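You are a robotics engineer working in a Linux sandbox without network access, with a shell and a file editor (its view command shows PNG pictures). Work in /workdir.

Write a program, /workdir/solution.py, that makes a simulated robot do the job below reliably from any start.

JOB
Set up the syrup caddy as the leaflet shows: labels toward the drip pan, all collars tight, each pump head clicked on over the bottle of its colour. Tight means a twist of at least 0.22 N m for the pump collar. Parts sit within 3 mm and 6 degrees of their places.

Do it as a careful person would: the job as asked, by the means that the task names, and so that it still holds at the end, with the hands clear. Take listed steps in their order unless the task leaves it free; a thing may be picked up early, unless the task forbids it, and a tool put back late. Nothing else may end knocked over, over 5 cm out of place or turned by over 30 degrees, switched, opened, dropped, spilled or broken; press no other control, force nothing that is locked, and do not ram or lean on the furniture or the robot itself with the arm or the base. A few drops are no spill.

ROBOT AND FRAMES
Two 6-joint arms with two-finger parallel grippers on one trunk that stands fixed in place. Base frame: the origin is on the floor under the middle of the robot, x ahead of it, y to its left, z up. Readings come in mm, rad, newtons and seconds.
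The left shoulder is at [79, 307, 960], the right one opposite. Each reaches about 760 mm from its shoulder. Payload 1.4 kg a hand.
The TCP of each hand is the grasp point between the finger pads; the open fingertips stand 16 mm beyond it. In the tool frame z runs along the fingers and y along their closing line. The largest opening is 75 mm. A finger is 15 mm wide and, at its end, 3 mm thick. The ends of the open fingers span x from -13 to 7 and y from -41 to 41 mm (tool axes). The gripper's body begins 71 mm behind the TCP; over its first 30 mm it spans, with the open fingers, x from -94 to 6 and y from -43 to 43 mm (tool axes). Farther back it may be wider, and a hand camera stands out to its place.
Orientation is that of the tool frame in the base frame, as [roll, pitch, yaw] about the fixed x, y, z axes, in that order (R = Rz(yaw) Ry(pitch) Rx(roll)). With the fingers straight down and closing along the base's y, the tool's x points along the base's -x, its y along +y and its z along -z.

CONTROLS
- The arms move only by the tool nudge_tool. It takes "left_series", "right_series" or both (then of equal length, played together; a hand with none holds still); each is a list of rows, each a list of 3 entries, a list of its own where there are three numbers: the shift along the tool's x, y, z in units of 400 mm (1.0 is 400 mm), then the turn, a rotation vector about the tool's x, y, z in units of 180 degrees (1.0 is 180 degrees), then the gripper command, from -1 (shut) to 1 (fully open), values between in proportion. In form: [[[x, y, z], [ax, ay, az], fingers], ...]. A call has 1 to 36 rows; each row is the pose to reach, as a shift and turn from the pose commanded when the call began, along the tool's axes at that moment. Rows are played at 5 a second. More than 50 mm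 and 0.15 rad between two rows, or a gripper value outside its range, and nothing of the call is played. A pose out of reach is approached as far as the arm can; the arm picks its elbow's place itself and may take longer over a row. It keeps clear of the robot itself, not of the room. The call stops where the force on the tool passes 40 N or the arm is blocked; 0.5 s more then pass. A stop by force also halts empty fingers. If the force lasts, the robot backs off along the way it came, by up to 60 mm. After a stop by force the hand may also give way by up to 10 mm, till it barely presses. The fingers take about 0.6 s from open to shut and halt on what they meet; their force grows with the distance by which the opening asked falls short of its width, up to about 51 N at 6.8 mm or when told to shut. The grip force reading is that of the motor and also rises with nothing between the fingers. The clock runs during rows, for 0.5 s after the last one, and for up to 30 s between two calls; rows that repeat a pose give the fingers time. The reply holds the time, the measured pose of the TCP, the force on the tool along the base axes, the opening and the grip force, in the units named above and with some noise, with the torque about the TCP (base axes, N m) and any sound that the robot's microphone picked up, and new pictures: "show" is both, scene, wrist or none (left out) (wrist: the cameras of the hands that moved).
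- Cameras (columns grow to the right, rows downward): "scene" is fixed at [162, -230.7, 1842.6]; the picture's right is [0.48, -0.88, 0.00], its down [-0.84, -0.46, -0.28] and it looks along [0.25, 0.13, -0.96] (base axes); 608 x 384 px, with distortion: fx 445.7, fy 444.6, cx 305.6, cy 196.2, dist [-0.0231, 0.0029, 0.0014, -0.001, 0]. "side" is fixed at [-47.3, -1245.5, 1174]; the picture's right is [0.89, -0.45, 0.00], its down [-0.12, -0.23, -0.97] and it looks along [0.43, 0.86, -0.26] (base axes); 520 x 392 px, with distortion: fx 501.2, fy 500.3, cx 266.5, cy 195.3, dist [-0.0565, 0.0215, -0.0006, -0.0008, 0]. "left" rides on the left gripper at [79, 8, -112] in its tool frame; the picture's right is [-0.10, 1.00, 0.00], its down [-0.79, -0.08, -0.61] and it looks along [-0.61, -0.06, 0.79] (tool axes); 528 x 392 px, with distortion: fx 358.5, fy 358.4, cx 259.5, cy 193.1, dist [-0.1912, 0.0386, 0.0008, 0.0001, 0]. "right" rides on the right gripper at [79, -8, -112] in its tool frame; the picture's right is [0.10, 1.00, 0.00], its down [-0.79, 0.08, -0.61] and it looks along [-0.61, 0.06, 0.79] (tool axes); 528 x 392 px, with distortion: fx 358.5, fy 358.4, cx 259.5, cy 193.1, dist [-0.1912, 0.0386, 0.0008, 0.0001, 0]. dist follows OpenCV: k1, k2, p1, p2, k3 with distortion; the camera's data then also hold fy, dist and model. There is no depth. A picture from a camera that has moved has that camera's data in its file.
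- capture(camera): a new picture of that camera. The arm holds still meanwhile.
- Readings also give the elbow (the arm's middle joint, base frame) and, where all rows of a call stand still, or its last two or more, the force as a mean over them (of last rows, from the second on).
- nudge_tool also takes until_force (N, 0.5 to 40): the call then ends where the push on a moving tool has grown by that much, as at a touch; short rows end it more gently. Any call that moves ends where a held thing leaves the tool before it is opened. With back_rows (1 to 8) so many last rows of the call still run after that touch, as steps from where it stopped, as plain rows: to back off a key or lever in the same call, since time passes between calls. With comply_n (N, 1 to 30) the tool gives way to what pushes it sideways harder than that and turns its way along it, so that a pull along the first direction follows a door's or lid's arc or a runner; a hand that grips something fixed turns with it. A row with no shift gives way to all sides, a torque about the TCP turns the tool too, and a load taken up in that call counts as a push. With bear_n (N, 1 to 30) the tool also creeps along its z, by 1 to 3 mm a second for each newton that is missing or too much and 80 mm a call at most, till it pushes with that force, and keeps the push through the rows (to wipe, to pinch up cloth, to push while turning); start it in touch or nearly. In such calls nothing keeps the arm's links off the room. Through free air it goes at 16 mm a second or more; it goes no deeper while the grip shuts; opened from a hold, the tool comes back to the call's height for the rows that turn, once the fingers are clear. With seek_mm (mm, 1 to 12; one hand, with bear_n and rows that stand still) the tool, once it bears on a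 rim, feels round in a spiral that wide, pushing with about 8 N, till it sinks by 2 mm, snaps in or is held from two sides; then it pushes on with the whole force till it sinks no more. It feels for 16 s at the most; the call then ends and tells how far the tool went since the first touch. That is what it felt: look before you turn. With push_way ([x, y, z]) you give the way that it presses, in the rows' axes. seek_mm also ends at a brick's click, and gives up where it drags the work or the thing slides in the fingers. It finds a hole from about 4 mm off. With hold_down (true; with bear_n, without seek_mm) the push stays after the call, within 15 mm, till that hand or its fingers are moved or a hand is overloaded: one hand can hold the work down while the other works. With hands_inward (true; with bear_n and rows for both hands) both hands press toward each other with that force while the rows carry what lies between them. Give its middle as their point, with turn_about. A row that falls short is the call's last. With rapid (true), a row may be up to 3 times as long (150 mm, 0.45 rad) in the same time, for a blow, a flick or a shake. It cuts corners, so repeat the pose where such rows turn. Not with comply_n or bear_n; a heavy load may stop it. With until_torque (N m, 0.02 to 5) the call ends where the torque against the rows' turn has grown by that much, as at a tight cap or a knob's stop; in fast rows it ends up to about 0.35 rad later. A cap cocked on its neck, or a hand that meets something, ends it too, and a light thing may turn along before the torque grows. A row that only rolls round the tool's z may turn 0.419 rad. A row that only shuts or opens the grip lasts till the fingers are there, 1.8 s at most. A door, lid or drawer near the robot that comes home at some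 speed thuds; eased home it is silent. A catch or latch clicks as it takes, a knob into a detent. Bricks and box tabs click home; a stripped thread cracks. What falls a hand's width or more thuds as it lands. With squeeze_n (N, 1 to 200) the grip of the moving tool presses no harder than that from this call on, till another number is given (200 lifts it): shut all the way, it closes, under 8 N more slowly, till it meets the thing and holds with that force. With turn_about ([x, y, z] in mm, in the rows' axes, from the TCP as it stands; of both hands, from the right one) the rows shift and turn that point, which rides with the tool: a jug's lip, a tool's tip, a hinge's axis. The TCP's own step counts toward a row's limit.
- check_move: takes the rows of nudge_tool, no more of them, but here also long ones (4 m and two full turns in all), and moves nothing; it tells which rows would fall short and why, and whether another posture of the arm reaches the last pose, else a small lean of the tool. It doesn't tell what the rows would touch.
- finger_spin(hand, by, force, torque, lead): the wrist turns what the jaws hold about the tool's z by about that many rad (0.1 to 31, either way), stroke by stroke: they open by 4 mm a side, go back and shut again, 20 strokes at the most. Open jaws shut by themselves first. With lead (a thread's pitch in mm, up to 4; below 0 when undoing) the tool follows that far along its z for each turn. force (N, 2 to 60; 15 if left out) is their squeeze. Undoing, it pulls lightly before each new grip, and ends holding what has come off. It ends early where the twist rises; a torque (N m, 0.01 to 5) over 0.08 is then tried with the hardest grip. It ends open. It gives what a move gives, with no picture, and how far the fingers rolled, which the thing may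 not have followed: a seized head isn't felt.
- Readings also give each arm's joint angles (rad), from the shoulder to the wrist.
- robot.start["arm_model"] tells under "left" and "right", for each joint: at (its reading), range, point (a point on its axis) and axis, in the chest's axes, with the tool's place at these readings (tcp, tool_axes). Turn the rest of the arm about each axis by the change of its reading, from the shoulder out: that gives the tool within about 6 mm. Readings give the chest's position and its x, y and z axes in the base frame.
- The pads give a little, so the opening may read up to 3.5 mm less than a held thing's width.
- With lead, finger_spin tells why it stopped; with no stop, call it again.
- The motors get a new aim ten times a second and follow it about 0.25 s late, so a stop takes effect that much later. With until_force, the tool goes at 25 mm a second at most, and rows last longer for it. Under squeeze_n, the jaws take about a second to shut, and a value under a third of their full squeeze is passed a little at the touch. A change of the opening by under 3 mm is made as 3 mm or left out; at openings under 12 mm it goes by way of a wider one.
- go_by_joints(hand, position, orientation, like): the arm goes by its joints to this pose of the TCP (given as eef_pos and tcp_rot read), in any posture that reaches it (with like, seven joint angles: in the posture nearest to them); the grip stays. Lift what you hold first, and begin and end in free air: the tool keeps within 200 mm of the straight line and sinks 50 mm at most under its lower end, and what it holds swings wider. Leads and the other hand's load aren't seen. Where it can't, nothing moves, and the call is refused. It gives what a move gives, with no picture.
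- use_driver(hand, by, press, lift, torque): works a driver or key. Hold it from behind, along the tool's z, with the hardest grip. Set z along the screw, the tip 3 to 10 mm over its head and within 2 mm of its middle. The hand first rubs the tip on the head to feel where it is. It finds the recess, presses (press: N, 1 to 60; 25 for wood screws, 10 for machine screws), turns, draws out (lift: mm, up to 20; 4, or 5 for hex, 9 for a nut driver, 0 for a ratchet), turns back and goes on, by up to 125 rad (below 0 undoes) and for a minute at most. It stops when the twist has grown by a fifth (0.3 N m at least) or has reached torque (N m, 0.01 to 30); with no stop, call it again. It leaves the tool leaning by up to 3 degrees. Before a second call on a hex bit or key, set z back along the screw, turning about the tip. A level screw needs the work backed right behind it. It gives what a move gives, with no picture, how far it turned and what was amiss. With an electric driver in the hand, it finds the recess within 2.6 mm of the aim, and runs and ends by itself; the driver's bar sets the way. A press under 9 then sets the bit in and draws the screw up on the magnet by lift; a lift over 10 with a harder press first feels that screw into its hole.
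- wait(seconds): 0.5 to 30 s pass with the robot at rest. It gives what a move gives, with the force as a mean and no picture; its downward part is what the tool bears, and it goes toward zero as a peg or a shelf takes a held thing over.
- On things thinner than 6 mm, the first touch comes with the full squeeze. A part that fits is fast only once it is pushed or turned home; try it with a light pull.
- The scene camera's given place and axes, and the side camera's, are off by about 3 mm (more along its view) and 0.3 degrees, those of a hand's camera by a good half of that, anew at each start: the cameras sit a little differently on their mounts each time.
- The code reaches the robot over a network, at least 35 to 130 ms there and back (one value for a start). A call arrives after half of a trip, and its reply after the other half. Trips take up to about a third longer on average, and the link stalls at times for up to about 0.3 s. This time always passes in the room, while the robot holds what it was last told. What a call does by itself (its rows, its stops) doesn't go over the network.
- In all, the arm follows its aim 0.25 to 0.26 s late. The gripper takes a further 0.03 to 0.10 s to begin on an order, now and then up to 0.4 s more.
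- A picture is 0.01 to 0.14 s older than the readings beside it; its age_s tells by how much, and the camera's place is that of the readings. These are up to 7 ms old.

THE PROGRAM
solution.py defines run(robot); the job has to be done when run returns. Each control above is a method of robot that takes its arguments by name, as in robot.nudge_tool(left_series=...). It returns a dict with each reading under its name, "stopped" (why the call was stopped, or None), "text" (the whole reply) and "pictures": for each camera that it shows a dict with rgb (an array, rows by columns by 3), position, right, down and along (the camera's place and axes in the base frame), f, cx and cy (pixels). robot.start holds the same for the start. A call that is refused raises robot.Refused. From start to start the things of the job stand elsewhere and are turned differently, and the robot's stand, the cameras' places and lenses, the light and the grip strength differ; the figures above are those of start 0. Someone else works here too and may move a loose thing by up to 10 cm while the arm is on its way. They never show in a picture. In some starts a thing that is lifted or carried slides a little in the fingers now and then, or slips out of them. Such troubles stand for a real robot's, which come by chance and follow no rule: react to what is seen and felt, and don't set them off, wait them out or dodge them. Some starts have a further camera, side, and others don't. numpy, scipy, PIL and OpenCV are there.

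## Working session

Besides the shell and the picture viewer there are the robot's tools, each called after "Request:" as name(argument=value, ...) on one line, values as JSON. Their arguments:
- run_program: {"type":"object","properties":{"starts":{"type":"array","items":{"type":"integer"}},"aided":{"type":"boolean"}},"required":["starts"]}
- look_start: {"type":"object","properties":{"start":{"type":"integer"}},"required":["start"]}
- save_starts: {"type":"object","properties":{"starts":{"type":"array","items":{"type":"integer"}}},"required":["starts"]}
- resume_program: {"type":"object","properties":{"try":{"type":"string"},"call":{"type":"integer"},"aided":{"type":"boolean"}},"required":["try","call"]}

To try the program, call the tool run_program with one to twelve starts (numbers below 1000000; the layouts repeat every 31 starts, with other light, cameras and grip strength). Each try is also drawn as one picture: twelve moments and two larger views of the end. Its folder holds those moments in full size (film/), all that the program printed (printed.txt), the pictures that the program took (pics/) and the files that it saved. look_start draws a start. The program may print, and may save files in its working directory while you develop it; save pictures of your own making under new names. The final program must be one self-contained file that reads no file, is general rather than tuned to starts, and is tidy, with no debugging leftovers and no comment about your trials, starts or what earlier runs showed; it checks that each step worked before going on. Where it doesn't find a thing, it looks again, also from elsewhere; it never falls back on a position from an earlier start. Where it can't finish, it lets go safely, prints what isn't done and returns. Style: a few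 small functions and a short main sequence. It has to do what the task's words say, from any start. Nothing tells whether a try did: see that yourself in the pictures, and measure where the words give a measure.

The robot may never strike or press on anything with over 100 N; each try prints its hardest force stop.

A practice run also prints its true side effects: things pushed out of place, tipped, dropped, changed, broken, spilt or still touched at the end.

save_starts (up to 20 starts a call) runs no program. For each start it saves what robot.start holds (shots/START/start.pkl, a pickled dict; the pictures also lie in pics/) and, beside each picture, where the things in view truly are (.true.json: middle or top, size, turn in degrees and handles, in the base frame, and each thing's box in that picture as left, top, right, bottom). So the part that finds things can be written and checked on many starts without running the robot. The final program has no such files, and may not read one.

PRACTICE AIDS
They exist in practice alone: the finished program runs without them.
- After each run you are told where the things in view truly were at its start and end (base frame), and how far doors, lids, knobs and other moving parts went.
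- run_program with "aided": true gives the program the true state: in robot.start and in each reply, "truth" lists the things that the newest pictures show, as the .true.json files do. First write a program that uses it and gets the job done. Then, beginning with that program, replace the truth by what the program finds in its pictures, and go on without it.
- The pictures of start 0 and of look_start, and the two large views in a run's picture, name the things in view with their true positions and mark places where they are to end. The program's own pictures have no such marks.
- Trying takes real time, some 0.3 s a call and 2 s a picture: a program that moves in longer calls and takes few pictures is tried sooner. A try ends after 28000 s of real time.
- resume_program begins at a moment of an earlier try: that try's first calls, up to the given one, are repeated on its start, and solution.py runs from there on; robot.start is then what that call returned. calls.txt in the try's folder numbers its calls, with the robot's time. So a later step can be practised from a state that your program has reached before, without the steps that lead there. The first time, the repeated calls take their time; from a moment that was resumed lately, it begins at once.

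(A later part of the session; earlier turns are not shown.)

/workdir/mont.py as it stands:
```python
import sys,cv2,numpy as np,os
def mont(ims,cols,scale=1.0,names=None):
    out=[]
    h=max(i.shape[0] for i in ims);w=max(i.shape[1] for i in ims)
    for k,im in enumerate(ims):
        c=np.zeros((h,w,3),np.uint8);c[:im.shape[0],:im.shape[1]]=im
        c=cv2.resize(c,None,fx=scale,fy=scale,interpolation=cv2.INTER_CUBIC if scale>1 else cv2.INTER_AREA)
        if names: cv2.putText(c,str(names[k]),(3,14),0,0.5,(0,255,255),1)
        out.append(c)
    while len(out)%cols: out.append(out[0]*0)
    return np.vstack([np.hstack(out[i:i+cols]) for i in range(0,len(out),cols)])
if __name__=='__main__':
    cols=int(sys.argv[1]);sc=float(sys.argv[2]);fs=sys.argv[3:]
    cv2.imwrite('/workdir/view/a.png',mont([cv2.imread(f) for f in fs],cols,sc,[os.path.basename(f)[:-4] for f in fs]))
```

```bash
cd /workdir && for s in 233 234 226; do echo == $s; ls runs/033_start$s | head; cat runs/033_start$s/printed.txt; ls runs/033_start$s/pics | wc -l; grep -n -i -E "stop|force|blocked" runs/033_start$s/calls.txt | head -5; done
```

```text
== 233
calls.txt
film
film.png
pics
printed.txt
solution.py
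Trouble in the step 'put a pump into the yellow bottle': the fingers missed the pump
190
== 234
calls.txt
film
film.png
pics
printed.txt
solution.py
Trouble in the step 'stand the red bottle in': the label of the red bottle faces the wrong way
200
== 226
calls.txt
film
film.png
pics
printed.txt
solution.py
Trouble in the step 'stand the blue bottle in': the blue bottle does not go all the way down
Trouble in the step 'stand the blue bottle in': stopped in row 13 (right hand): the force on the tool passed its limit at 51 N (the readings are from after the stop); the commanded pose is now the measured one
216
```

```bash
cd /workdir && wc -l src/*.py && cat src/80_steps.py
```

```text
  129 src/10_geometry.py
  146 src/20_shapes.py
  280 src/30_belief.py
  154 src/40_find.py
  168 src/50_arm.py
  119 src/60_plan.py
  249 src/70_cell.py
  120 src/75_moves.py
  559 src/80_steps.py
   45 src/85_recover.py
   78 src/90_main.py
 2047 total
# ---------------------------------------------------------------- picking up and setting down

SQUEEZE = {"pan": 30, "bottle": 40, "pump": 30, "collar": 30, "head": 200}


def confirm(cell, thing, expected):
    """Makes sure that the last picture showed a thing about where it was expected."""
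    if thing.agreement is None or thing.missing:
        if thing.parent:
            cell.belief.loosen(thing.slot, spread(3, 3, 0.02, 0.05))
            look_at(cell, carry(thing.pose(), thing.shape.middle), 300)
        if thing.missing or not thing.parent:
            (thing.base if thing.base.missing else thing).lose()
        raise Failed(f"the {thing.name} does not show where it was")
    off = untwist(inv(expected) @ thing.pose())
    if norm(off[:3]) > 12 or abs(off[5]) > 0.3:
        raise Failed(f"the {thing.name} has moved")


def reach_for(cell, arm, thing, target, opening):
    """Brings the open hand to the pose that target() gives, looking twice at the thing on the way."""
    expected = thing.pose()
    cell.travel(arm, backed_off(target(), 55), opening)
    cell.look(arm)
    confirm(cell, thing, expected)
    arm.glide([backed_off(target(), 24)], 14)
    cell.look(arm)
    confirm(cell, thing, expected)
    arm.settle(backed_off(target(), 24), within=3)
    arm.glide([target()], 9)
    if arm.miss(target())[2] < -7:
        arm.glide([backed_off(target(), 55)], 14)
        thing.caution *= 5
        raise Failed(f"the hand meets something on its way to the {thing.name}")
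    arm.settle(target(), within=1.5, tries=2)


def gripped(arm, thing):
    return -7.5 < arm.opening - GRIP_WIDTH[thing.kind] < 3


def take_hold(arm, thing, turn):
    """Lets a gripped part ride on the hand: the pads have centred it and set it upright between them."""
    T = inv(arm.pose()) @ thing.pose() @ turn
    axis = unit(T[:3, 2] * [1, 0, 1])
    T[:3, :3] = rot(np.cross(T[:3, 2], axis)) @ T[:3, :3]
    if thing.kind in ("pan", "bottle"):
        T = T @ flat(yaw=np.pi / 4 - (np.arctan2(T[1, 0], T[1, 1]) + np.pi / 4) % (np.pi / 2))
    T[1, 3] = 0
    thing.note_seat()
    thing.put(T, spread(1.2, 1.2, 0.015, 0.03), arm)
    arm.held, thing.form = thing, thing.kind


def grip(cell, thing, arm, grasp, start):
    """Grips a part; start is that one of its like-looking poses to which the grasp belongs."""
    turn = inv(thing.pose()) @ start
    reach_for(cell, arm, thing, lambda: thing.pose() @ turn @ grasp, GRIP_WIDTH[thing.kind] + GRIP_ROOM[thing.kind])
    arm.fingers(0, squeeze_n=SQUEEZE[thing.kind])
    if not gripped(arm, thing):
        raise Failed(f"the fingers missed the {thing.name}")
    take_hold(arm, thing, turn)


def pick(cell, thing, move):
    rise = lift_of(thing)
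    grip(cell, thing, move.arm, GRASPS[thing.form][move.grip], move.start)
    move.arm.glide([shifted(move.arm.pose(), UP * rise)], 12)


def look_holding(cell, arm):
    if not gripped(arm, arm.held):
        raise Failed(f"the {arm.held.name} has left the fingers")
    cell.look(arm)


def check_caddy(cell):
    """Makes sure that the last picture showed the caddy, or something on it, where it was."""
    measured = [t for t in cell.things if t.base is cell.caddy and t.agreement is not None]
    if measured and all(t.missing for t in measured):
        cell.caddy.lose()
        raise Failed("the caddy has moved")


def open_and_withdraw(arm, opening):
    arm.relax()
    arm.held = None
    arm.fingers(opening)
    arm.glide([backed_off(arm.pose(), 55)], 14)


def let_go(cell, arm, parent, T, doubt, room):
    """Opens the fingers by room, draws back and checks that the part is at the pose T on its parent."""
    thing = arm.held
    thing.put(T, doubt, parent)
    open_and_withdraw(arm, arm.opening + room)
    expected = thing.pose()
    cell.look(arm)
    confirm(cell, thing, expected)


def set_down(cell, arm, spot):
    thing = arm.held
    cell.travel(arm, shifted(spot @ inv(thing.local()), UP * 20))
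    look_holding(cell, arm)
    T = spot @ inv(thing.local())
    arm.glide([shifted(T, UP * 6)], 8)
    arm.follow(arm.line([shifted(T, UP * -2)], 3), -1.5 * UP)
    thing.form = max(FORMS[thing.kind], key=lambda form: SHAPES[form].rest[2, :3] @ spot[2, :3])
    P = thing.pose() @ inv(SHAPES[thing.form].rest)
    let_go(cell, arm, None, flat(*P[:2, 3], TABLE, yaw_of(P)), spread(2 + 2 * thing.toppled, 0.3, 0.002, 0.04), 16)


def put_down(cell, arm, place):
    """Leaves the held part at a place on the table, or a pump in the rack."""
    if arm.held.kind == "pump" and place[2, 2] > 0.9:
        T = inv(cell.rack.pose()) @ place
        arm.held.seats.append((cell.rack, T))
        Fitting(cell, arm, lambda: cell.rack.pose() @ T).carry_out()
        let_go(cell, arm, cell.rack, T, spread(1.5, 1, 0.02, 0), 12)
    else:
        set_down(cell, arm, place)


def move_aside(cell, thing, move):
    """Carries out a move to a resting place; tells whether there was one."""
    if move:
        pick(cell, thing, move)
        put_down(cell, move.arm, move.end)
    return bool(move)


def with_room(cell, thing, plan, kept=()):
    """The move that plan() gives. If it gives none, the small parts that hinder one are first moved aside."""
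    move = plan()
    if move:
        return move
    loose = [t for t in cell.things if t.parent is None and t not in (thing, cell.caddy, cell.rack, cell.pan)]
    with supposing(dict.fromkeys(loose)):
        move = plan()
    for other in loose:
        if move and hinders(other, thing, move):
            move_aside(cell, other, stopover(cell, other, kept=[*kept, (SHAPES[thing.kind], move.end)]))
    return plan()


def stand_up(cell, thing):
    """Turns a part that has toppled, move by move, till it is upright."""
    for _ in range(5):
        if not thing.toppled or not move_aside(cell, thing, with_room(cell, thing, lambda: righting_move(cell, thing))):
            break
    if thing.toppled:
        raise Failed(f"there is no way to stand the {thing.name} up")


def fetch(cell, thing, goal):
    """Gets a part into a grip in which it can be put at goal(); gives the arm and the turn it will have there."""
    stand_up(cell, thing)
    for _ in range(4):
        move = with_room(cell, thing, lambda: next_move(cell, thing, goal()))
        if move and move.final:
            turn = inv(goal()) @ move.end
            pick(cell, thing, move)
            return move.arm, turn
        if not move_aside(cell, thing, move):
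            break
    raise Failed(f"there is no way to reach the {thing.name} or its place")


# ---------------------------------------------------------------- fitting parts together

RIMS = {"pan": [(7, 0)], "bottle": [(30, 0)], "pump": [(100, 0), (28, 72)], "collar": [(38, 0), (11, 15)],
        "head": [(12, 0)]}
PECKS = [(0, 0), (0, 0), (1.5, 0), (-1.5, 0), (0, 1.5), (0, -1.5)]
SEATED = {"pan": spread(0.7, 1, 0.005, 0.004), "bottle": spread(0.8, 0.7, 0.004, 0.03),
          "pump": spread(0.7, 1, 0.01, 0), "collar": spread(0.7, 1.5, 0.01, 0), "head": spread(0.5, 1, 0.01, 0.07)}


class Fitting:
    """A held part on its way into the seat whose pose seat() gives."""

    def __init__(self, cell, arm, seat):
        self.cell, self.arm, self.thing, self.seat = cell, arm, arm.held, seat

    def at(self, height, x=0.0, y=0.0):
        return self.seat() @ flat(x, y, height) @ inv(self.thing.local())

    def offset(self, lead=0):
        """Where the part's axis, at the height lead, is from the seat."""
        return carry(inv(self.seat()) @ self.thing.pose(), UP * lead)

    def height(self):
        return self.offset()[2]

    def line_up(self, target, lead=0):
        """Brings the part just over a rim, to target(gap), minding its axis at the height lead."""
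        self.arm.glide([target(9)], 8)
        look_holding(self.cell, self.arm)
        check_caddy(self.cell)
        point = carry(self.thing.local(), UP * lead)
        self.arm.settle(target(9), point, 1, 2)
        self.arm.glide([target(4)], 2.5)
        self.arm.settle(target(4), point, 0.7, 2)

    def passes(self, rim, T):
        """Whether the part sinks past a rim under a light push; a head then has to stand a firm one."""
        head = self.thing.kind == "head"
        for force in (5, 9) if head else (4,):
            if self.height() > rim - 4:
                self.arm.press(T, -force * UP)
        return self.height() < rim - 4 and (not head or self.push())

    def enter(self, rim, lead):
        """Gets the part past a rim that it meets at that height, trying round about if it lands on it."""
        drift = np.zeros(2)
        for peck in PECKS:
            x, y = peck - drift
            self.line_up(lambda gap: self.at(rim + gap, x, y), lead)
            self.arm.follow(self.arm.line([self.at(rim - 6, x, y)], 1.5))
            drift += (self.offset(lead)[:2] - peck) / 2
            if self.passes(rim, self.at(rim - 6, x, y)):
                return
            self.arm.relax()
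        raise Failed(f"the {self.thing.name} does not go in")

    def sink(self):
        for rim, lead in RIMS[self.thing.kind]:
            self.enter(rim, lead)
        self.arm.follow(self.arm.line([self.at(-2)], 3))
        for force in (2, 5, 5):
            self.arm.press(self.at(-2), -force * UP)
            if self.height() < 2.5:
                return
        raise Failed(f"the {self.thing.name} does not go all the way down")

    def dip(self):
        """Dips the pan's front edge into the recess, slides it to the wall and lays the pan flat."""
        turn = flat(yaw=np.pi * (self.seat()[:3, 1] @ self.cell.caddy.pose()[:3, 1] < 0))

        def edge_at(x, y, z, roll=DIP):
            dipped = pose(rot([roll, 0, 0]), (x, y - 20, z)) @ flat(0, 20)
            return self.seat() @ turn @ dipped @ turn @ inv(self.thing.local())

        for y in (3, 4.5, 2):
            self.line_up(lambda gap: edge_at(0, y, 7 + gap))
            axes = (self.seat() @ turn)[:3, :3]
            for place, force in (((0, y, 1), (0, 0, -2)), ((3, y, 1), (2, 0, -2)), ((-3, y, 1), (-2, 0, -2)),
                                 ((0, -1.5, 1), (0, -2.5, -2)), ((0, -1, -1, 0), (0, -1.5, -3))):
                self.arm.follow(self.arm.line([edge_at(*place)], 2), axes @ force)
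            for sideways in ((0, 0), (2, 1), (-2, -1), (2, -1), (-2, 1)):
                self.arm.press(self.at(-1.5), axes @ (*sideways, -3))
                if self.height() < 1.5:
                    return
            self.arm.relax()
        raise Failed("the pan does not go into its recess")

    def push(self):
        """Pushes a head till it snaps on, as long as it is on its stem; tells whether it is."""
        self.arm.heard, on_stem = "", True
        with suppress(Stopped):
            for force in (14, 22, 30, 30):
                if on_stem and "snap" not in self.arm.heard:
                    self.arm.bear(self.at(0), force)
                    on_stem = -12 < self.height() < 5.5
            self.arm.resume()
        self.thing.clicked = "snap" in self.arm.heard
        if self.height() < -12:
            raise Failed(f"the {self.thing.name} has slid off its stem")
        return on_stem or self.thing.clicked

    def carry_out(self):
        """Takes the part to its seat and fits it; draws it out again if it does not go in."""
        kind, seat = self.thing.kind, self.seat()
        self.cell.travel(self.arm, self.at(WAY_IN[kind] + 4))
        try:
            if kind == "head":
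                self.enter(*RIMS[kind][0])
            elif kind == "pan":
                self.dip()
            else:
                self.sink()
        except Failed:
            self.arm.relax()
            self.arm.glide([shifted(self.arm.pose(), UP * (seat[2, 3] + WAY_IN[kind] - self.thing.pose()[2, 3]))], 8)
            raise


def sits(thing, parent, T):
    """Whether a part is at the pose T on its parent, or at one that looks the same."""
    if thing.parent is not parent:
        return False
    off, turns, leeway = inv(T) @ thing.local(), TURNS[thing.kind], 3.5 if thing.kind == "head" else 5
    return norm(off[:3, 3]) < 3 and abs(wrap(yaw_of(off) * turns)) / turns < leeway * DEG


def install(cell, thing, parent, T):
    """Puts a part into its seat, which has the pose T on the parent."""
    if sits(thing, parent, T):
        return
    arm, turn = fetch(cell, thing, lambda: parent.pose() @ T)
    thing.seats.append((parent, T @ turn))
    Fitting(cell, arm, lambda: parent.pose() @ T @ turn).carry_out()
    let_go(cell, arm, parent, T @ turn, SEATED[thing.kind], 5 if thing is cell.pan else 12)
    if thing is cell.pan:
        thing.put(T @ turn, spread(4, 2, 0.02, 0.02), parent)
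        look_at(cell, thing.pose()[:3, 3], 300)
    if thing.missing or not sits(thing, parent, T):
        raise Failed(f"the {thing.name} does not sit right")


def refit(cell, head, T):
    """Takes a new grip on a head that sits on its stem, turns it to the pose T and pushes it home."""
    pump, hold = head.parent, cheapest(puts_of(cell, head, head.pose()))
    if not hold:
        raise Failed(f"there is no way to reach the {head.name}")
    grip(cell, head, hold.arm, GRASPS["head"][hold.grip], hold.pose)
    fitting = Fitting(cell, hold.arm, lambda: pump.pose() @ T)
    hold.arm.follow(hold.arm.line([fitting.at(fitting.height())], 4))
    if not head.clicked:
        fitting.push()
    let_go(cell, hold.arm, pump, T, SEATED["head"], 12)


def front_face(cell, bottle):
    """The face that bears a bottle's label; the hands look round the bottle till that is clear."""
    stand_up(cell, bottle)
    for attempt in range(6):
        faces, T = label_candidates(bottle), bottle.pose()
        if len(faces) == 1:
            return faces[0]
        views = []
        for cost, arm, view in viewpoints(cell, carry(T, UP * 65), 260, cell.arms):
            back = inv(view @ arm.camera.guess)
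            for k in faces:
                hidden = any(shape.hides(carry(inv(P) @ T @ quarter(k), LABEL), inv(back @ P)[:3, 3]).mean() > 0.3
                             for shape, P in cell.obstacles(bottle))
                if facing(back @ T @ quarter(k)) > 0.35 and not hidden:
                    views.append((cost - 4 * facing(back @ T @ quarter(k)), arm, view))
        if views and attempt != 3:
            cell.travel(*cheapest(views)[1:], 75)
            cell.look(cell.active)
        else:
            move_aside(cell, bottle, stopover(cell, bottle))
    raise Failed(f"the label of the {bottle.name} is not to be seen")


# ---------------------------------------------------------------- screwing a collar on

PITCH, MOST_TURN = 2.0, 26
TIGHT = 0.45  # N m as read: the 0.22 that is asked for, and room for the joints' friction


def strokes(cell, collar):
    """The arm, its lean and the longest run of headings (falling) through which it can turn a collar."""
    place, obstacles, runs = collar.pose()[:3, 3] + UP * TIP_HEIGHT["collar"], cell.obstacles(collar), []
    yaws = np.arange(180, -181, -10) * DEG
    for arm in cell.arms:
        for tilt in (15, 10, 20, 25, 30, 35, 40):
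            poses = [by_tip(place, yaw, tilt * DEG) for yaw in yaws]
            good = np.array([arm.slack(T) > 0.2 and arm.slack(backed_off(T, 55)) > 0.03 for T in poses])
            good &= clearance(obstacles, poses, hand_balls(48)) > 2
            for span in np.split(np.arange(len(yaws)), np.flatnonzero(np.diff(good)) + 1):
                if good[span[0]] and len(span) > 3:
                    runs.append((abs(tilt - 15) / 4 - len(span) - (arm is cell.active), arm, tilt * DEG, yaws[span]))
    if not runs:
        raise Failed("there is no room to turn the collar")
    return cheapest(runs)[1:]


class Screwing:
    """A hand that turns a collar, stroke by stroke."""

    def __init__(self, cell, collar):
        self.collar = collar
        self.arm, self.tilt, yaws = strokes(cell, collar)
        self.first, self.middle, self.last = yaws[0], yaws[len(yaws) // 2], yaws[-1]

    def at(self, yaw):
        return by_tip(self.collar.pose()[:3, 3] + UP * TIP_HEIGHT["collar"], yaw, self.tilt)

    def arc(self, a, b):
        return [self.at(yaw) for yaw in np.linspace(a, b, int(abs(a - b) / 0.125) + 2)[1:]]

    def swing_back(self, yaw):
        self.arm.fingers(48)
        self.arm.follow(self.arc(yaw, self.first))
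        self.arm.settle(self.at(self.first), within=2, tries=1)

    def end_stroke(self):
        """Notes how far the collar has gone down its thread, and swings back for the next stroke."""
        turned = (self.first - yaw_of(self.arm.pose()) + 0.3) % (2 * np.pi) - 0.3
        self.collar.guess = shifted(self.collar.guess, -UP * turned * PITCH / (2 * np.pi))
        self.swing_back(self.first - turned)

    def run_down(self):
        """A stroke with a light grip; tells whether the collar has met its seat."""
        self.arm.fingers(0, squeeze_n=14)
        if not gripped(self.arm, self.collar):
            raise Failed("the fingers missed the collar")
        try:
            self.arm.follow(self.arc(self.first, self.last), until_torque=0.15)
        except Stopped:
            return True
        return False

    def wrench(self):
        """A short stroke with the hardest grip; tells whether it has reached the full twist."""
        self.arm.fingers(0, squeeze_n=200)
        for yaw in np.arange(self.first, max(self.last, self.first - 60 * DEG), -6 * DEG)[1:]:
            self.arm.follow([self.at(yaw)])
            if self.arm.moment[2] > TIGHT:
                return True
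        return False


def tighten(cell, collar):
    """Runs a collar down its thread, then twists it tight."""
    hand = Screwing(cell, collar)
    reach_for(cell, hand.arm, collar, lambda: hand.at(hand.middle), 50)
    hand.swing_back(hand.middle)
    for _ in range(int(MOST_TURN / (hand.first - hand.last)) + 4):
        if hand.run_down():
            hand.end_stroke()
            if hand.wrench():
                break
        hand.end_stroke()
    else:
        raise Failed("the collar does not get tight")
    open_and_withdraw(hand.arm, 48)
    cell.belief.loosen(collar.slot, spread(0.5, 1.5, 0.01, 0))
    cell.belief.loosen(collar.parent.slot, spread(0.6, 0, 0.003, 0.04))
    cell.look(hand.arm)


# ---------------------------------------------------------------- bringing the caddy within reach

CADDY_GRASPS = [by_tip((x, 28, 28), yaw * DEG, tilt * DEG) for x in (-39, 39) for yaw in (90, 270)
                for tilt in (25, 35, 45)]


def distance_out(place, arms):
    return min(np.hypot(place[0] - 60, place[1] - 300 * arm.s) for arm in arms)


def pan_puts(cell, T):
    """The ways to put the pan in if the caddy stood at the pose T."""
    with supposing({cell.caddy: T}):
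        return puts_of(cell, cell.pan, T @ flat(*RECESS))


def overreach(cell, T):
    """By about how much the caddy at the pose T stands too far off for the hands to fit the next parts."""
    if cell.pan.parent is not cell.caddy:
        return 30 * max(min([hold.cost for hold in pan_puts(cell, T)] + [10]) - 2.5, 0)
    pockets = carry(T, np.array(list(POCKETS.values()), float))
    by_rack = [min(cell.arms, key=lambda arm: distance_out(cell.rack.pose()[:2, 3], [arm]))]
    return max(0, *(max(distance_out(p, cell.arms) - 465, distance_out(p, by_rack) - 560) for p in pockets))


def sweep(cell, goal):
    return [cell.caddy.pose()] + between(cell.caddy.pose(), goal, 20, 1)


def in_the_way(cell, goal):
    """The loose things that the caddy would come near on its way to the goal."""
    backs, found = [inv(T) for T in sweep(cell, goal)], []
    for thing in cell.things:
        if thing.parent is None and thing is not cell.caddy:
            rim = carry(thing.pose(), thing.shape.footprint)
            gaps = cell.caddy.shape.distance(np.stack([carry(back, rim) for back in backs])).min(1)
            if gaps.min() < min(20, gaps[0] - 3):
                found.append(thing)
    return found


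def near_place(cell, fixed):
    """The best place for the caddy: within easy reach, well on the table, and with little in the way."""
    T = cell.caddy.pose()
    best = 3 * overreach(cell, T), T
    for x, y in sorted(((x, y) for x in range(0, -261, -15) for y in range(-200, 201, 20)), key=norm):
        goal, cost = shifted(T, (x, y, 0)), 20 + 0.15 * np.hypot(x, y)
        corner = carry(goal, cell.caddy.shape.footprint).min(0)
        if cost < best[0] and goal[0, 3] > 330 and corner[0] > cell.low[0] + 20 and corner[1] > cell.sides[0] - 30:
            cost += sum(np.inf if t in fixed else 100 if t is cell.pan else 45 for t in in_the_way(cell, goal))
            if cost < best[0]:
                best = cheapest([best, (cost + 3 * overreach(cell, shifted(goal, (8, 0, 0))), goal)])
    return best[1]


def caddy_hold(cell, goal):
    """The arm and the grasp with which the caddy can be taken all the way to the goal."""
    obstacles, options = cell.obstacles(*[t for t in cell.things if t.rests_on(cell.caddy)]), []
    for arm in cell.arms:
        for grasp in CADDY_GRASPS:
            path = [T @ grasp for T in sweep(cell, goal)]
            path += [backed_off(path[0], 55), backed_off(path[-1], 55)]
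            gap = clearance(obstacles, path, hand_balls(46)).min()
            options.append((strain(arm, path) + 20 / max(gap, 1e-3) + abs(tilt_of(grasp) - 0.7), arm, grasp))
    cost, arm, grasp = cheapest(options)
    if cost > 20:
        raise Failed("no hand can get at the caddy")
    return arm, grasp


def haul(arm, caddy, shift):
    """Eases the gripped caddy's weight and pulls it along, the harder the more it trails."""
    end, way, pull = shifted(arm.pose(), shift), unit(shift), 5.0
    for _ in range(int(norm(shift) / 30) + 6):
        left = arm.miss(end) @ way
        if left < 8 or not gripped(arm, caddy):
            break
        aim = shifted(end, -way * max(left - 30, 0))
        arm.follow(arm.line([aim], 6), 5 * UP + pull * way)
        pull = np.clip(pull + 0.1 * arm.miss(aim) @ way, 0, 14)


def drag(cell, goal):
    """Takes the caddy by a wall between two pockets and slides it to the goal."""
    caddy, (arm, grasp) = cell.caddy, caddy_hold(cell, goal)
    reach_for(cell, arm, caddy, lambda: caddy.pose() @ grasp, 46)
    arm.fingers(0, squeeze_n=200)
    if not gripped(arm, caddy):
        caddy.lose()
        raise Failed("the fingers missed the caddy")
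    try:
        haul(arm, caddy, (goal[:3, 3] - caddy.pose()[:3, 3]) * [1, 1, 0])
    finally:
        arm.relax()
        T = flat(yaw=yaw_of(arm.pose()) - yaw_of(grasp))
        place = carry(arm.pose(), TIP) - carry(T @ grasp, TIP)
        caddy.put(shifted(T, [*place[:2], TABLE]), spread(5, 0.3, 0.002, 0.04))
    open_and_withdraw(arm, 46)
    expected = caddy.pose()
    cell.look(arm)
    confirm(cell, caddy, expected)
    look_at(cell, caddy.pose()[:3, 3], 340, [arm])


def clear_away(cell, thing, goal):
    """Moves a part off the caddy's way to the goal; tells whether there was room for it."""
    kept = [(cell.caddy.shape, T) for T in sweep(cell, goal)]
    puts = pan_puts(cell, goal) if thing is cell.pan else ()
    return move_aside(cell, thing, with_room(cell, thing, lambda: stopover(cell, thing, puts, kept), kept))


def bring_near(cell):
    """Clears the way and slides the caddy to where the hands can work over it."""
    fixed = [cell.rack]
    for _ in range(10):
        goal = near_place(cell, fixed)
        if np.allclose(goal, cell.caddy.pose()):
            return
        blocking = in_the_way(cell, goal)
        if not blocking:
            drag(cell, goal)
        elif not clear_away(cell, blocking[0], goal):
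            fixed.append(blocking[0])
```

```bash
cd /workdir && md5sum solution.py old/solution_033.py && cat src/85_recover.py src/90_main.py
```

```text
86fae9f57908302e5767f852aff5b5bd  solution.py
86fae9f57908302e5767f852aff5b5bd  old/solution_033.py
# ---------------------------------------------------------------- after a mishap

def put_away(cell, arm):
    """Puts the held part down again, upright if its grip allows that."""
    thing, obstacles = arm.held, cell.obstacles(arm.held)
    for form in FORMS[thing.kind]:
        best = cheapest(stance(arm, thing, inv(thing.local()), place, height, obstacles, arm.opening + 14)
                        for place, height in resting_places(cell, thing, form))
        if best and best[1] is not None:
            return put_down(cell, arm, best[1])
    raise Failed(f"there is no place to put the {thing.name} back")


def rise(cell, arm):
    """Draws a hand that is down among the parts back and up, as far as that is free."""
    start, balls = arm.pose(), hand_balls(arm.opening)
    path = [backed_off(start, by) for by in range(15, 151, 15)]
    free = (clearance(cell.obstacles(arm.held), path, balls) > 3) & [arm.slack(T) > 0.06 for T in path]
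    reach = np.argmin(np.r_[free, False])
    if reach and start[2, 3] < TABLE + 220:
        arm.glide([path[reach - 1]], 20)


def free_hands(cell):
    """Gets the hands empty and clear of the parts after a step has failed."""
    for arm in cell.arms:
        if arm.held and not gripped(arm, arm.held):
            arm.held.lose()
            arm.held = None
        if arm.grip == -1 and not arm.held:
            open_and_withdraw(arm, arm.opening + 12)
    if cell.active and len(cell.things) < len(cell.parts):
        rise(cell, cell.active)
    for arm in cell.arms:
        if arm.held:
            locate(cell, cell.caddy)
            locate(cell, cell.rack)
            put_away(cell, arm)


def find_lost(cell):
    for thing in cell.parts:
        locate(cell, thing)


# ---------------------------------------------------------------- the job

def put_pan(cell):
    if cell.pan.parent is not cell.caddy:
        bring_near(cell)
    install(cell, cell.pan, cell.caddy, flat(*RECESS))


def put_bottle(cell, k):
    bottle = cell.bottles[k]
    front = front_face(cell, bottle)
    install(cell, bottle, cell.caddy, flat(*POCKETS[bottle.colour]) @ quarter(-front))
    if label_candidates(bottle) != [front]:
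        raise Failed(f"the label of the {bottle.name} faces the wrong way")


def put_pump(cell, k):
    """The pumps are taken from the near end of the rack."""
    free = [pump for pump in cell.pumps if pump.parent not in cell.bottles[:k]]
    pump = min(free, key=lambda t: t.pose()[0, 3] if t.parent is cell.rack else -1)
    install(cell, pump, cell.bottles[k], flat(z=26))


def put_collar(cell, k):
    install(cell, cell.collars[k], cell.bottles[k], flat(z=122))


def tighten_collar(cell, k):
    if cell.collars[k].parent is not cell.bottles[k]:
        put_collar(cell, k)
    tighten(cell, cell.collars[k])


def put_head(cell, k):
    head, pump = cell.heads[k], next(pump for pump in cell.pumps if pump.parent is cell.bottles[k])
    T = flat(z=122, yaw=yaw_of(cell.caddy.pose()) - yaw_of(pump.pose()))
    if head.parent is not pump:
        install(cell, head, pump, T)
    if not (head.clicked and sits(head, pump, T)):
        refit(cell, head, T)
    if not (head.clicked and sits(head, pump, T)):
        raise Failed(f"the {head.name} does not click on straight")


def for_each_colour(name, step):
    return [(name.format(colour), partial(step, k=k)) for k, colour in enumerate(POCKETS)]


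STEPS = [("lay the drip pan in", put_pan),
         ("slide the caddy within reach", bring_near),
         *for_each_colour("stand the {} bottle in", put_bottle),
         *for_each_colour("put a pump into the {} bottle", put_pump),
         *for_each_colour("put a collar on the {} bottle", put_collar),
         *for_each_colour("tighten the {} bottle's collar", tighten_collar),
         *for_each_colour("click the {} head on", put_head)]


def attempt(cell, name, *actions):
    """Carries out a step, starting it afresh a few times if need be; tells whether it worked."""
    for _ in range(5):
        try:
            for action in actions:
                action(cell)
            return True
        except (Failed, cell.robot.Refused) as trouble:
            print(f"Trouble in the step '{name}': {trouble}")
    return False


def run(robot):
    cell = Cell(robot)
    going = attempt(cell, "find the parts", survey)
    for name, step in STEPS:
        going = going and attempt(cell, name, free_hands, find_lost, step)
        if not going:
            print("Not done:", name)
    if not attempt(cell, "draw the hands clear", free_hands, Cell.retire):
        print("Not done: draw the hands clear")
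```

```bash
cd /workdir && head -5 runs/033_start233/calls.txt | cut -c1-250; wc -l runs/033_start233/calls.txt runs/033_start234/calls.txt; grep -n "squeeze_n" runs/033_start233/calls.txt | cut -c1-200 | head -24; ls runs/033_start233/pics | grep png | tr '\n' ' '
```

```text
1 2.8 s nudge_tool
2 5.5 s nudge_tool
3 5.6 s capture
4 15.7 s nudge_tool
5 15.8 s capture
  583 runs/033_start233/calls.txt
  586 runs/033_start234/calls.txt
 1169 total
000_left.png 000_right.png 000_scene.png 000_side.png 004_scene.png 007_left.png 009_left.png 013_right.png 016_right.png 020_right.png 022_right.png 030_right.png 048_right.png 052_right.png 055_right.png 058_right.png 072_right.png 075_right.png 079_left.png 084_right.png 087_right.png 097_right.png 110_right.png 114_right.png 116_right.png 120_left.png 123_left.png 126_left.png 132_left.png 138_left.png 143_right.png 145_right.png 153_right.png 168_right.png 171_right.png 173_right.png 181_right.png 194_right.png 198_right.png 200_right.png 209_right.png 211_right.png 217_right.png 226_right.png 237_right.png 240_right.png 242_right.png 249_right.png 258_right.png 270_right.png 273_right.png 275_right.png 282_right.png 291_right.png 302_right.png 305_right.png 307_right.png 314_right.png 322_right.png 335_right.png 338_right.png 340_right.png 347_right.png 351_right.png 363_right.png 367_right.png 369_right.png 375_right.png 382_right.png 394_right.png 397_right.png 399_right.png 444_right.png 446_right.png 448_right.png 494_right.png 497_right.png 499_right.png 545_right.png 549_left.png 551_left.png 558_left.png 565_left.png 569_right.png 571_right.png 577_right.png 589_right.png 592_right.png 594_right.png 601_right.png 615_right.png 618_right.png 620_right.png 629_right.png 640_right.png 
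```

```bash
cd /workdir && P=runs/033_start233/pics; python3 mont.py 3 0.8 $P/200_right.png $P/209_right.png $P/211_right.png $P/217_right.png $P/226_right.png $P/237_right.png $P/240_right.png $P/242_right.png $P/249_right.png && sed -n 170,225p runs/033_start233/calls.txt | tr '\n' ';'
```

```text
170 292.3 s nudge_tool;171 293.5 s nudge_tool;172 295.4 s nudge_tool;173 296.7 s nudge_tool;174 297.7 s nudge_tool;175 297.8 s capture;176 299.8 s nudge_tool;177 299.9 s capture;178 302.1 s nudge_tool;179 303.8 s nudge_tool;180 306.8 s nudge_tool;181 310.6 s nudge_tool;182 311.6 s nudge_tool;183 311.6 s capture;184 312.9 s nudge_tool;185 313.8 s nudge_tool;186 315.2 s nudge_tool;187 316.1 s nudge_tool;188 317.1 s nudge_tool;189 319.3 s nudge_tool;190 322.1 s nudge_tool;191 322.1 s capture;192 323.9 s nudge_tool;193 324.8 s nudge_tool;194 325.8 s nudge_tool;195 328.0 s nudge_tool;196 330.5 s nudge_tool;197 332.2 s nudge_tool;198 333.2 s nudge_tool;199 334.3 s nudge_tool;200 336.3 s nudge_tool;201 336.4 s capture;202 338.1 s nudge_tool;203 340.7 s nudge_tool;204 340.8 s capture;205 342.9 s nudge_tool;206 342.9 s capture;207 345.0 s nudge_tool;208 346.9 s nudge_tool;209 349.9 s nudge_tool;210 353.3 s nudge_tool;211 354.3 s nudge_tool;212 354.4 s capture;213 355.6 s nudge_tool;214 356.6 s nudge_tool;215 357.9 s nudge_tool;216 358.9 s nudge_tool;217 359.9 s nudge_tool;218 362.3 s nudge_tool;219 363.9 s nudge_tool;220 366.2 s nudge_tool;221 366.3 s capture;222 368.1 s nudge_tool;223 369.1 s nudge_tool;224 370.2 s nudge_tool;225 371.2 s nudge_tool;
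```

View /workdir/view/a.png

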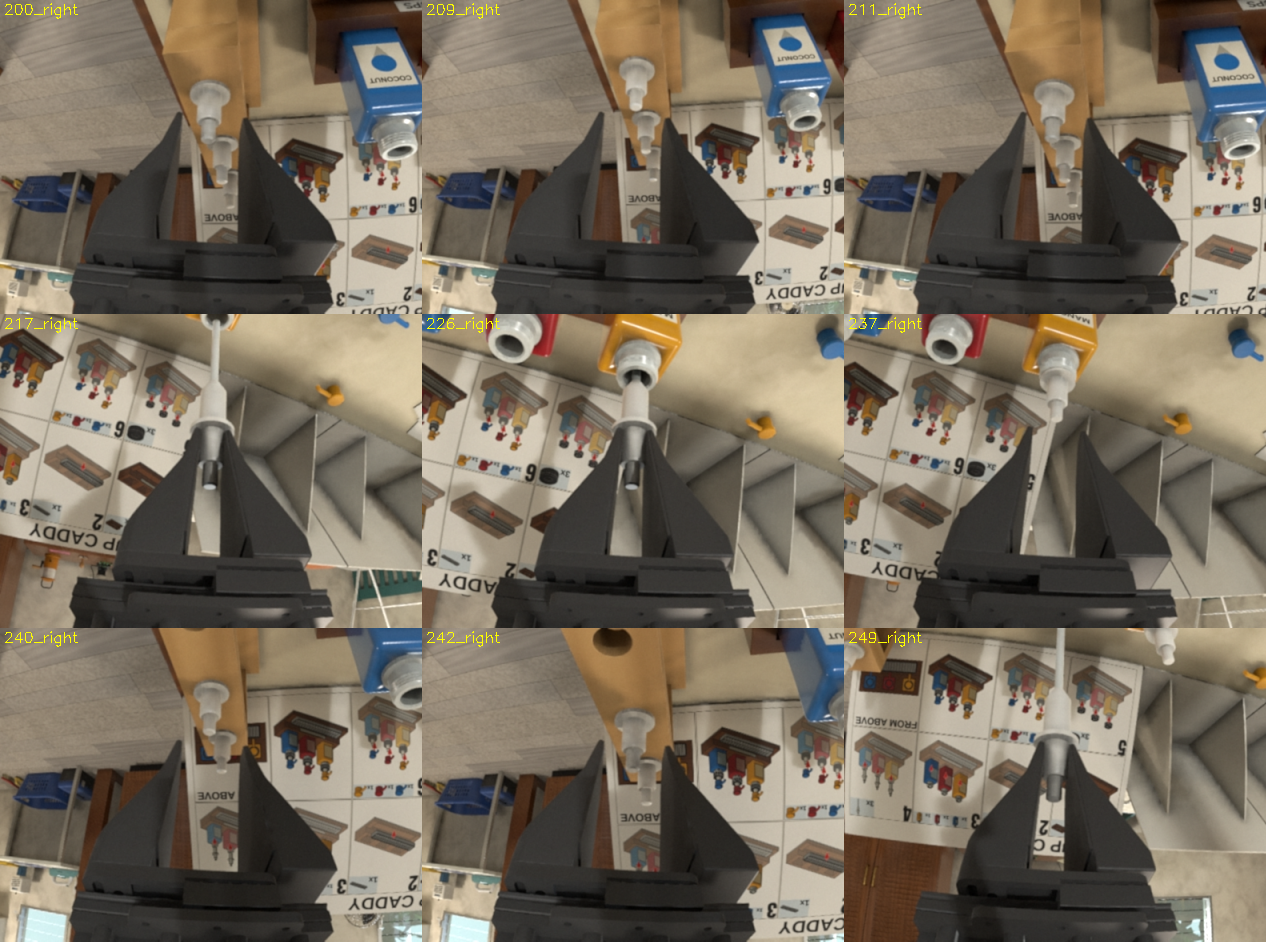

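```bash
cd /workdir && ls runs/033_start234/pics | grep png | head -50 | tr '\n' ' '; P=runs/033_start234/pics; python3 mont.py 5 0.5 $(ls $P/*.png | sed -n 14,43p)
```

```text
000_left.png 000_right.png 000_scene.png 000_side.png 004_scene.png 007_left.png 009_left.png 013_right.png 016_right.png 020_right.png 022_right.png 030_right.png 046_right.png 049_right.png 053_right.png 055_right.png 069_right.png 073_right.png 078_left.png 081_left.png 088_left.png 103_left.png 107_left.png 109_left.png 113_left.png 115_left.png 122_left.png 129_left.png 134_right.png 136_right.png 144_right.png 155_right.png 158_right.png 161_right.png 168_right.png 180_right.png 184_left.png 186_left.png 191_left.png 198_left.png 203_right.png 205_right.png 211_right.png 222_right.png 226_right.png 228_right.png 234_right.png 243_right.png 252_right.png 255_right.png 
```

View /workdir/view/a.png

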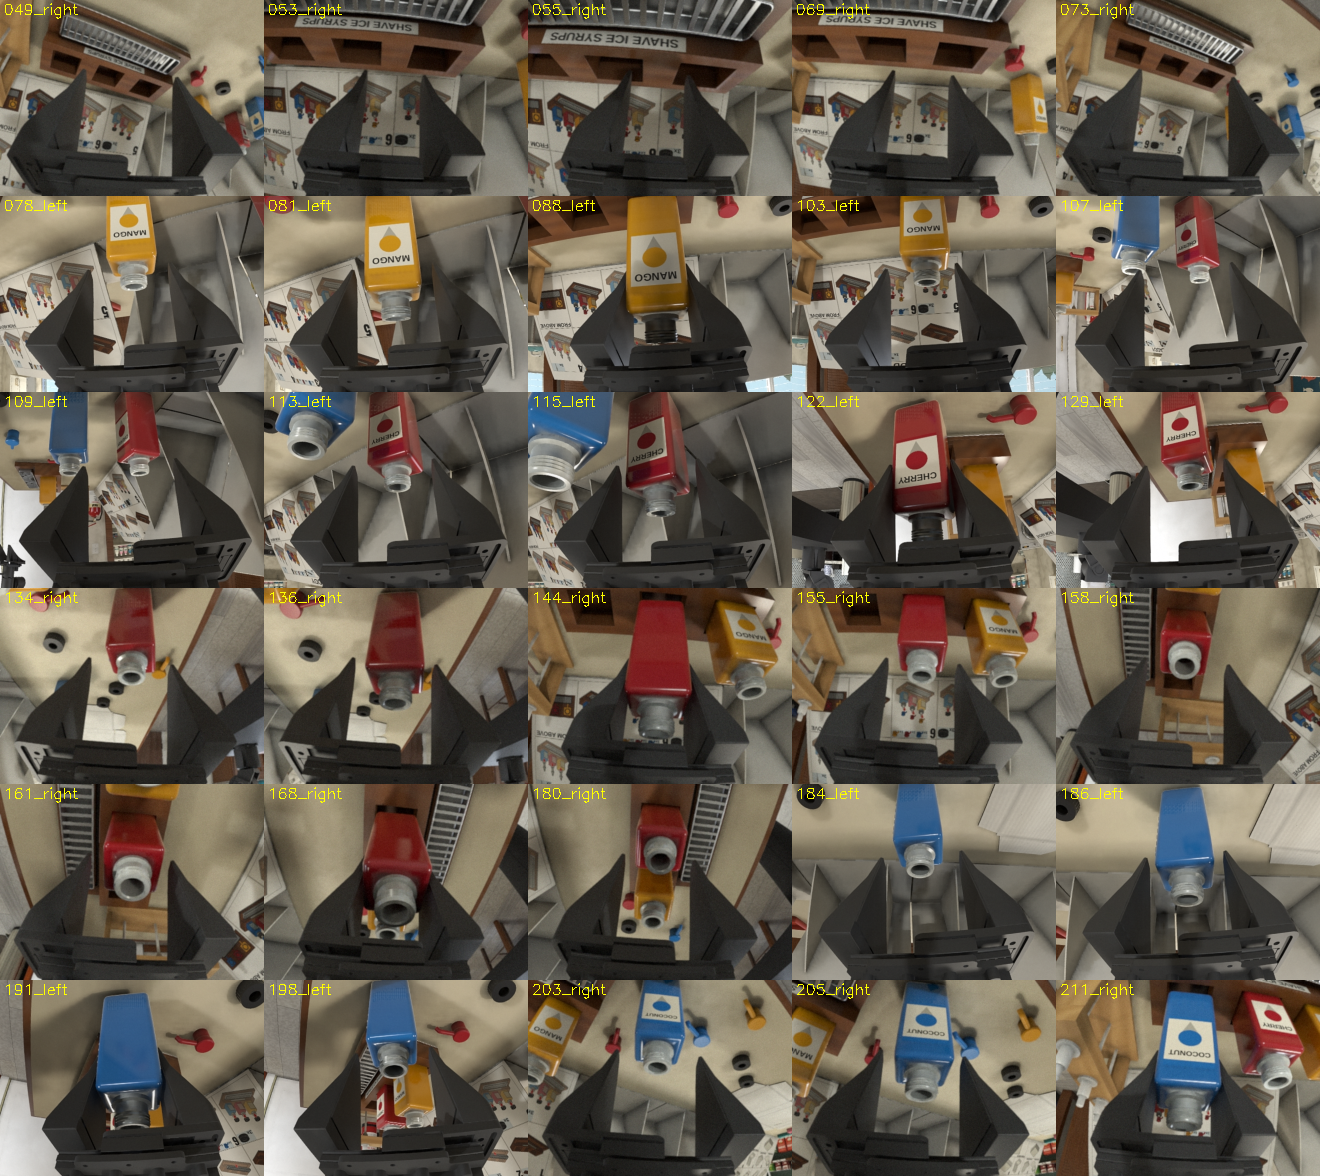

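```bash
cd /workdir && P=runs/033_start226/pics; ls $P | grep png | awk -F_ '$1>=150 && $1<=250' | tr '\n' ' '; echo; sed -n 140,215p runs/033_start226/calls.txt | tr '\n' ';'; python3 mont.py 4 0.62 $(ls $P/*.png | awk -F/ '{split($NF,a,"_"); if (a[1]>=160 && a[1]<=250) print}')
```

```text
154_right.png 159_left.png 161_left.png 169_left.png 176_left.png 181_right.png 183_right.png 192_right.png 211_right.png 217_right.png 220_right.png 223_right.png 233_right.png 245_right.png 249_right.png 
140 236.4 s capture;141 238.5 s nudge_tool;142 239.8 s nudge_tool;143 240.8 s nudge_tool;144 242.0 s nudge_tool;145 244.0 s nudge_tool;146 244.1 s capture;147 249.2 s nudge_tool;148 250.4 s nudge_tool;149 255.2 s nudge_tool;150 255.3 s capture;151 257.7 s nudge_tool;152 257.8 s capture;153 259.1 s nudge_tool;154 260.9 s nudge_tool;155 261.9 s nudge_tool;156 263.5 s nudge_tool;157 265.4 s nudge_tool;158 269.5 s nudge_tool;159 271.3 s nudge_tool;160 271.4 s capture;161 273.6 s nudge_tool;162 275.3 s nudge_tool;163 277.9 s nudge_tool;164 279.7 s nudge_tool;165 281.5 s nudge_tool;166 286.5 s nudge_tool;167 288.1 s nudge_tool;168 290.1 s nudge_tool;169 291.7 s nudge_tool;170 293.3 s nudge_tool;171 294.9 s nudge_tool;172 295.9 s nudge_tool;173 297.9 s nudge_tool;174 302.3 s nudge_tool;175 303.2 s go_by_joints;176 306.1 s nudge_tool;177 306.2 s capture;178 308.2 s nudge_tool;179 309.4 s nudge_tool;180 310.4 s nudge_tool;181 312.4 s nudge_tool;182 314.4 s nudge_tool;183 314.5 s capture;184 316.2 s nudge_tool;185 317.6 s nudge_tool;186 317.7 s capture;187 319.6 s nudge_tool;188 319.7 s capture;189 321.7 s nudge_tool;190 323.2 s nudge_tool;191 324.6 s nudge_tool;192 326.4 s nudge_tool;193 327.4 s nudge_tool;194 329.0 s nudge_tool;195 330.8 s nudge_tool;196 334.5 s nudge_tool;197 335.5 s nudge_tool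;198 335.6 s capture;199 337.0 s nudge_tool;200 338.4 s nudge_tool;201 339.4 s nudge_tool;202 340.4 s nudge_tool;203 342.6 s nudge_tool;204 345.2 s nudge_tool;205 346.8 s nudge_tool;206 347.7 s nudge_tool;207 348.7 s nudge_tool;208 350.7 s nudge_tool;209 350.8 s capture;210 353.6 s nudge_tool;211 357.9 s nudge_tool;212 357.9 s capture;213 360.0 s nudge_tool;214 360.2 s capture;215 362.4 s nudge_tool;
```

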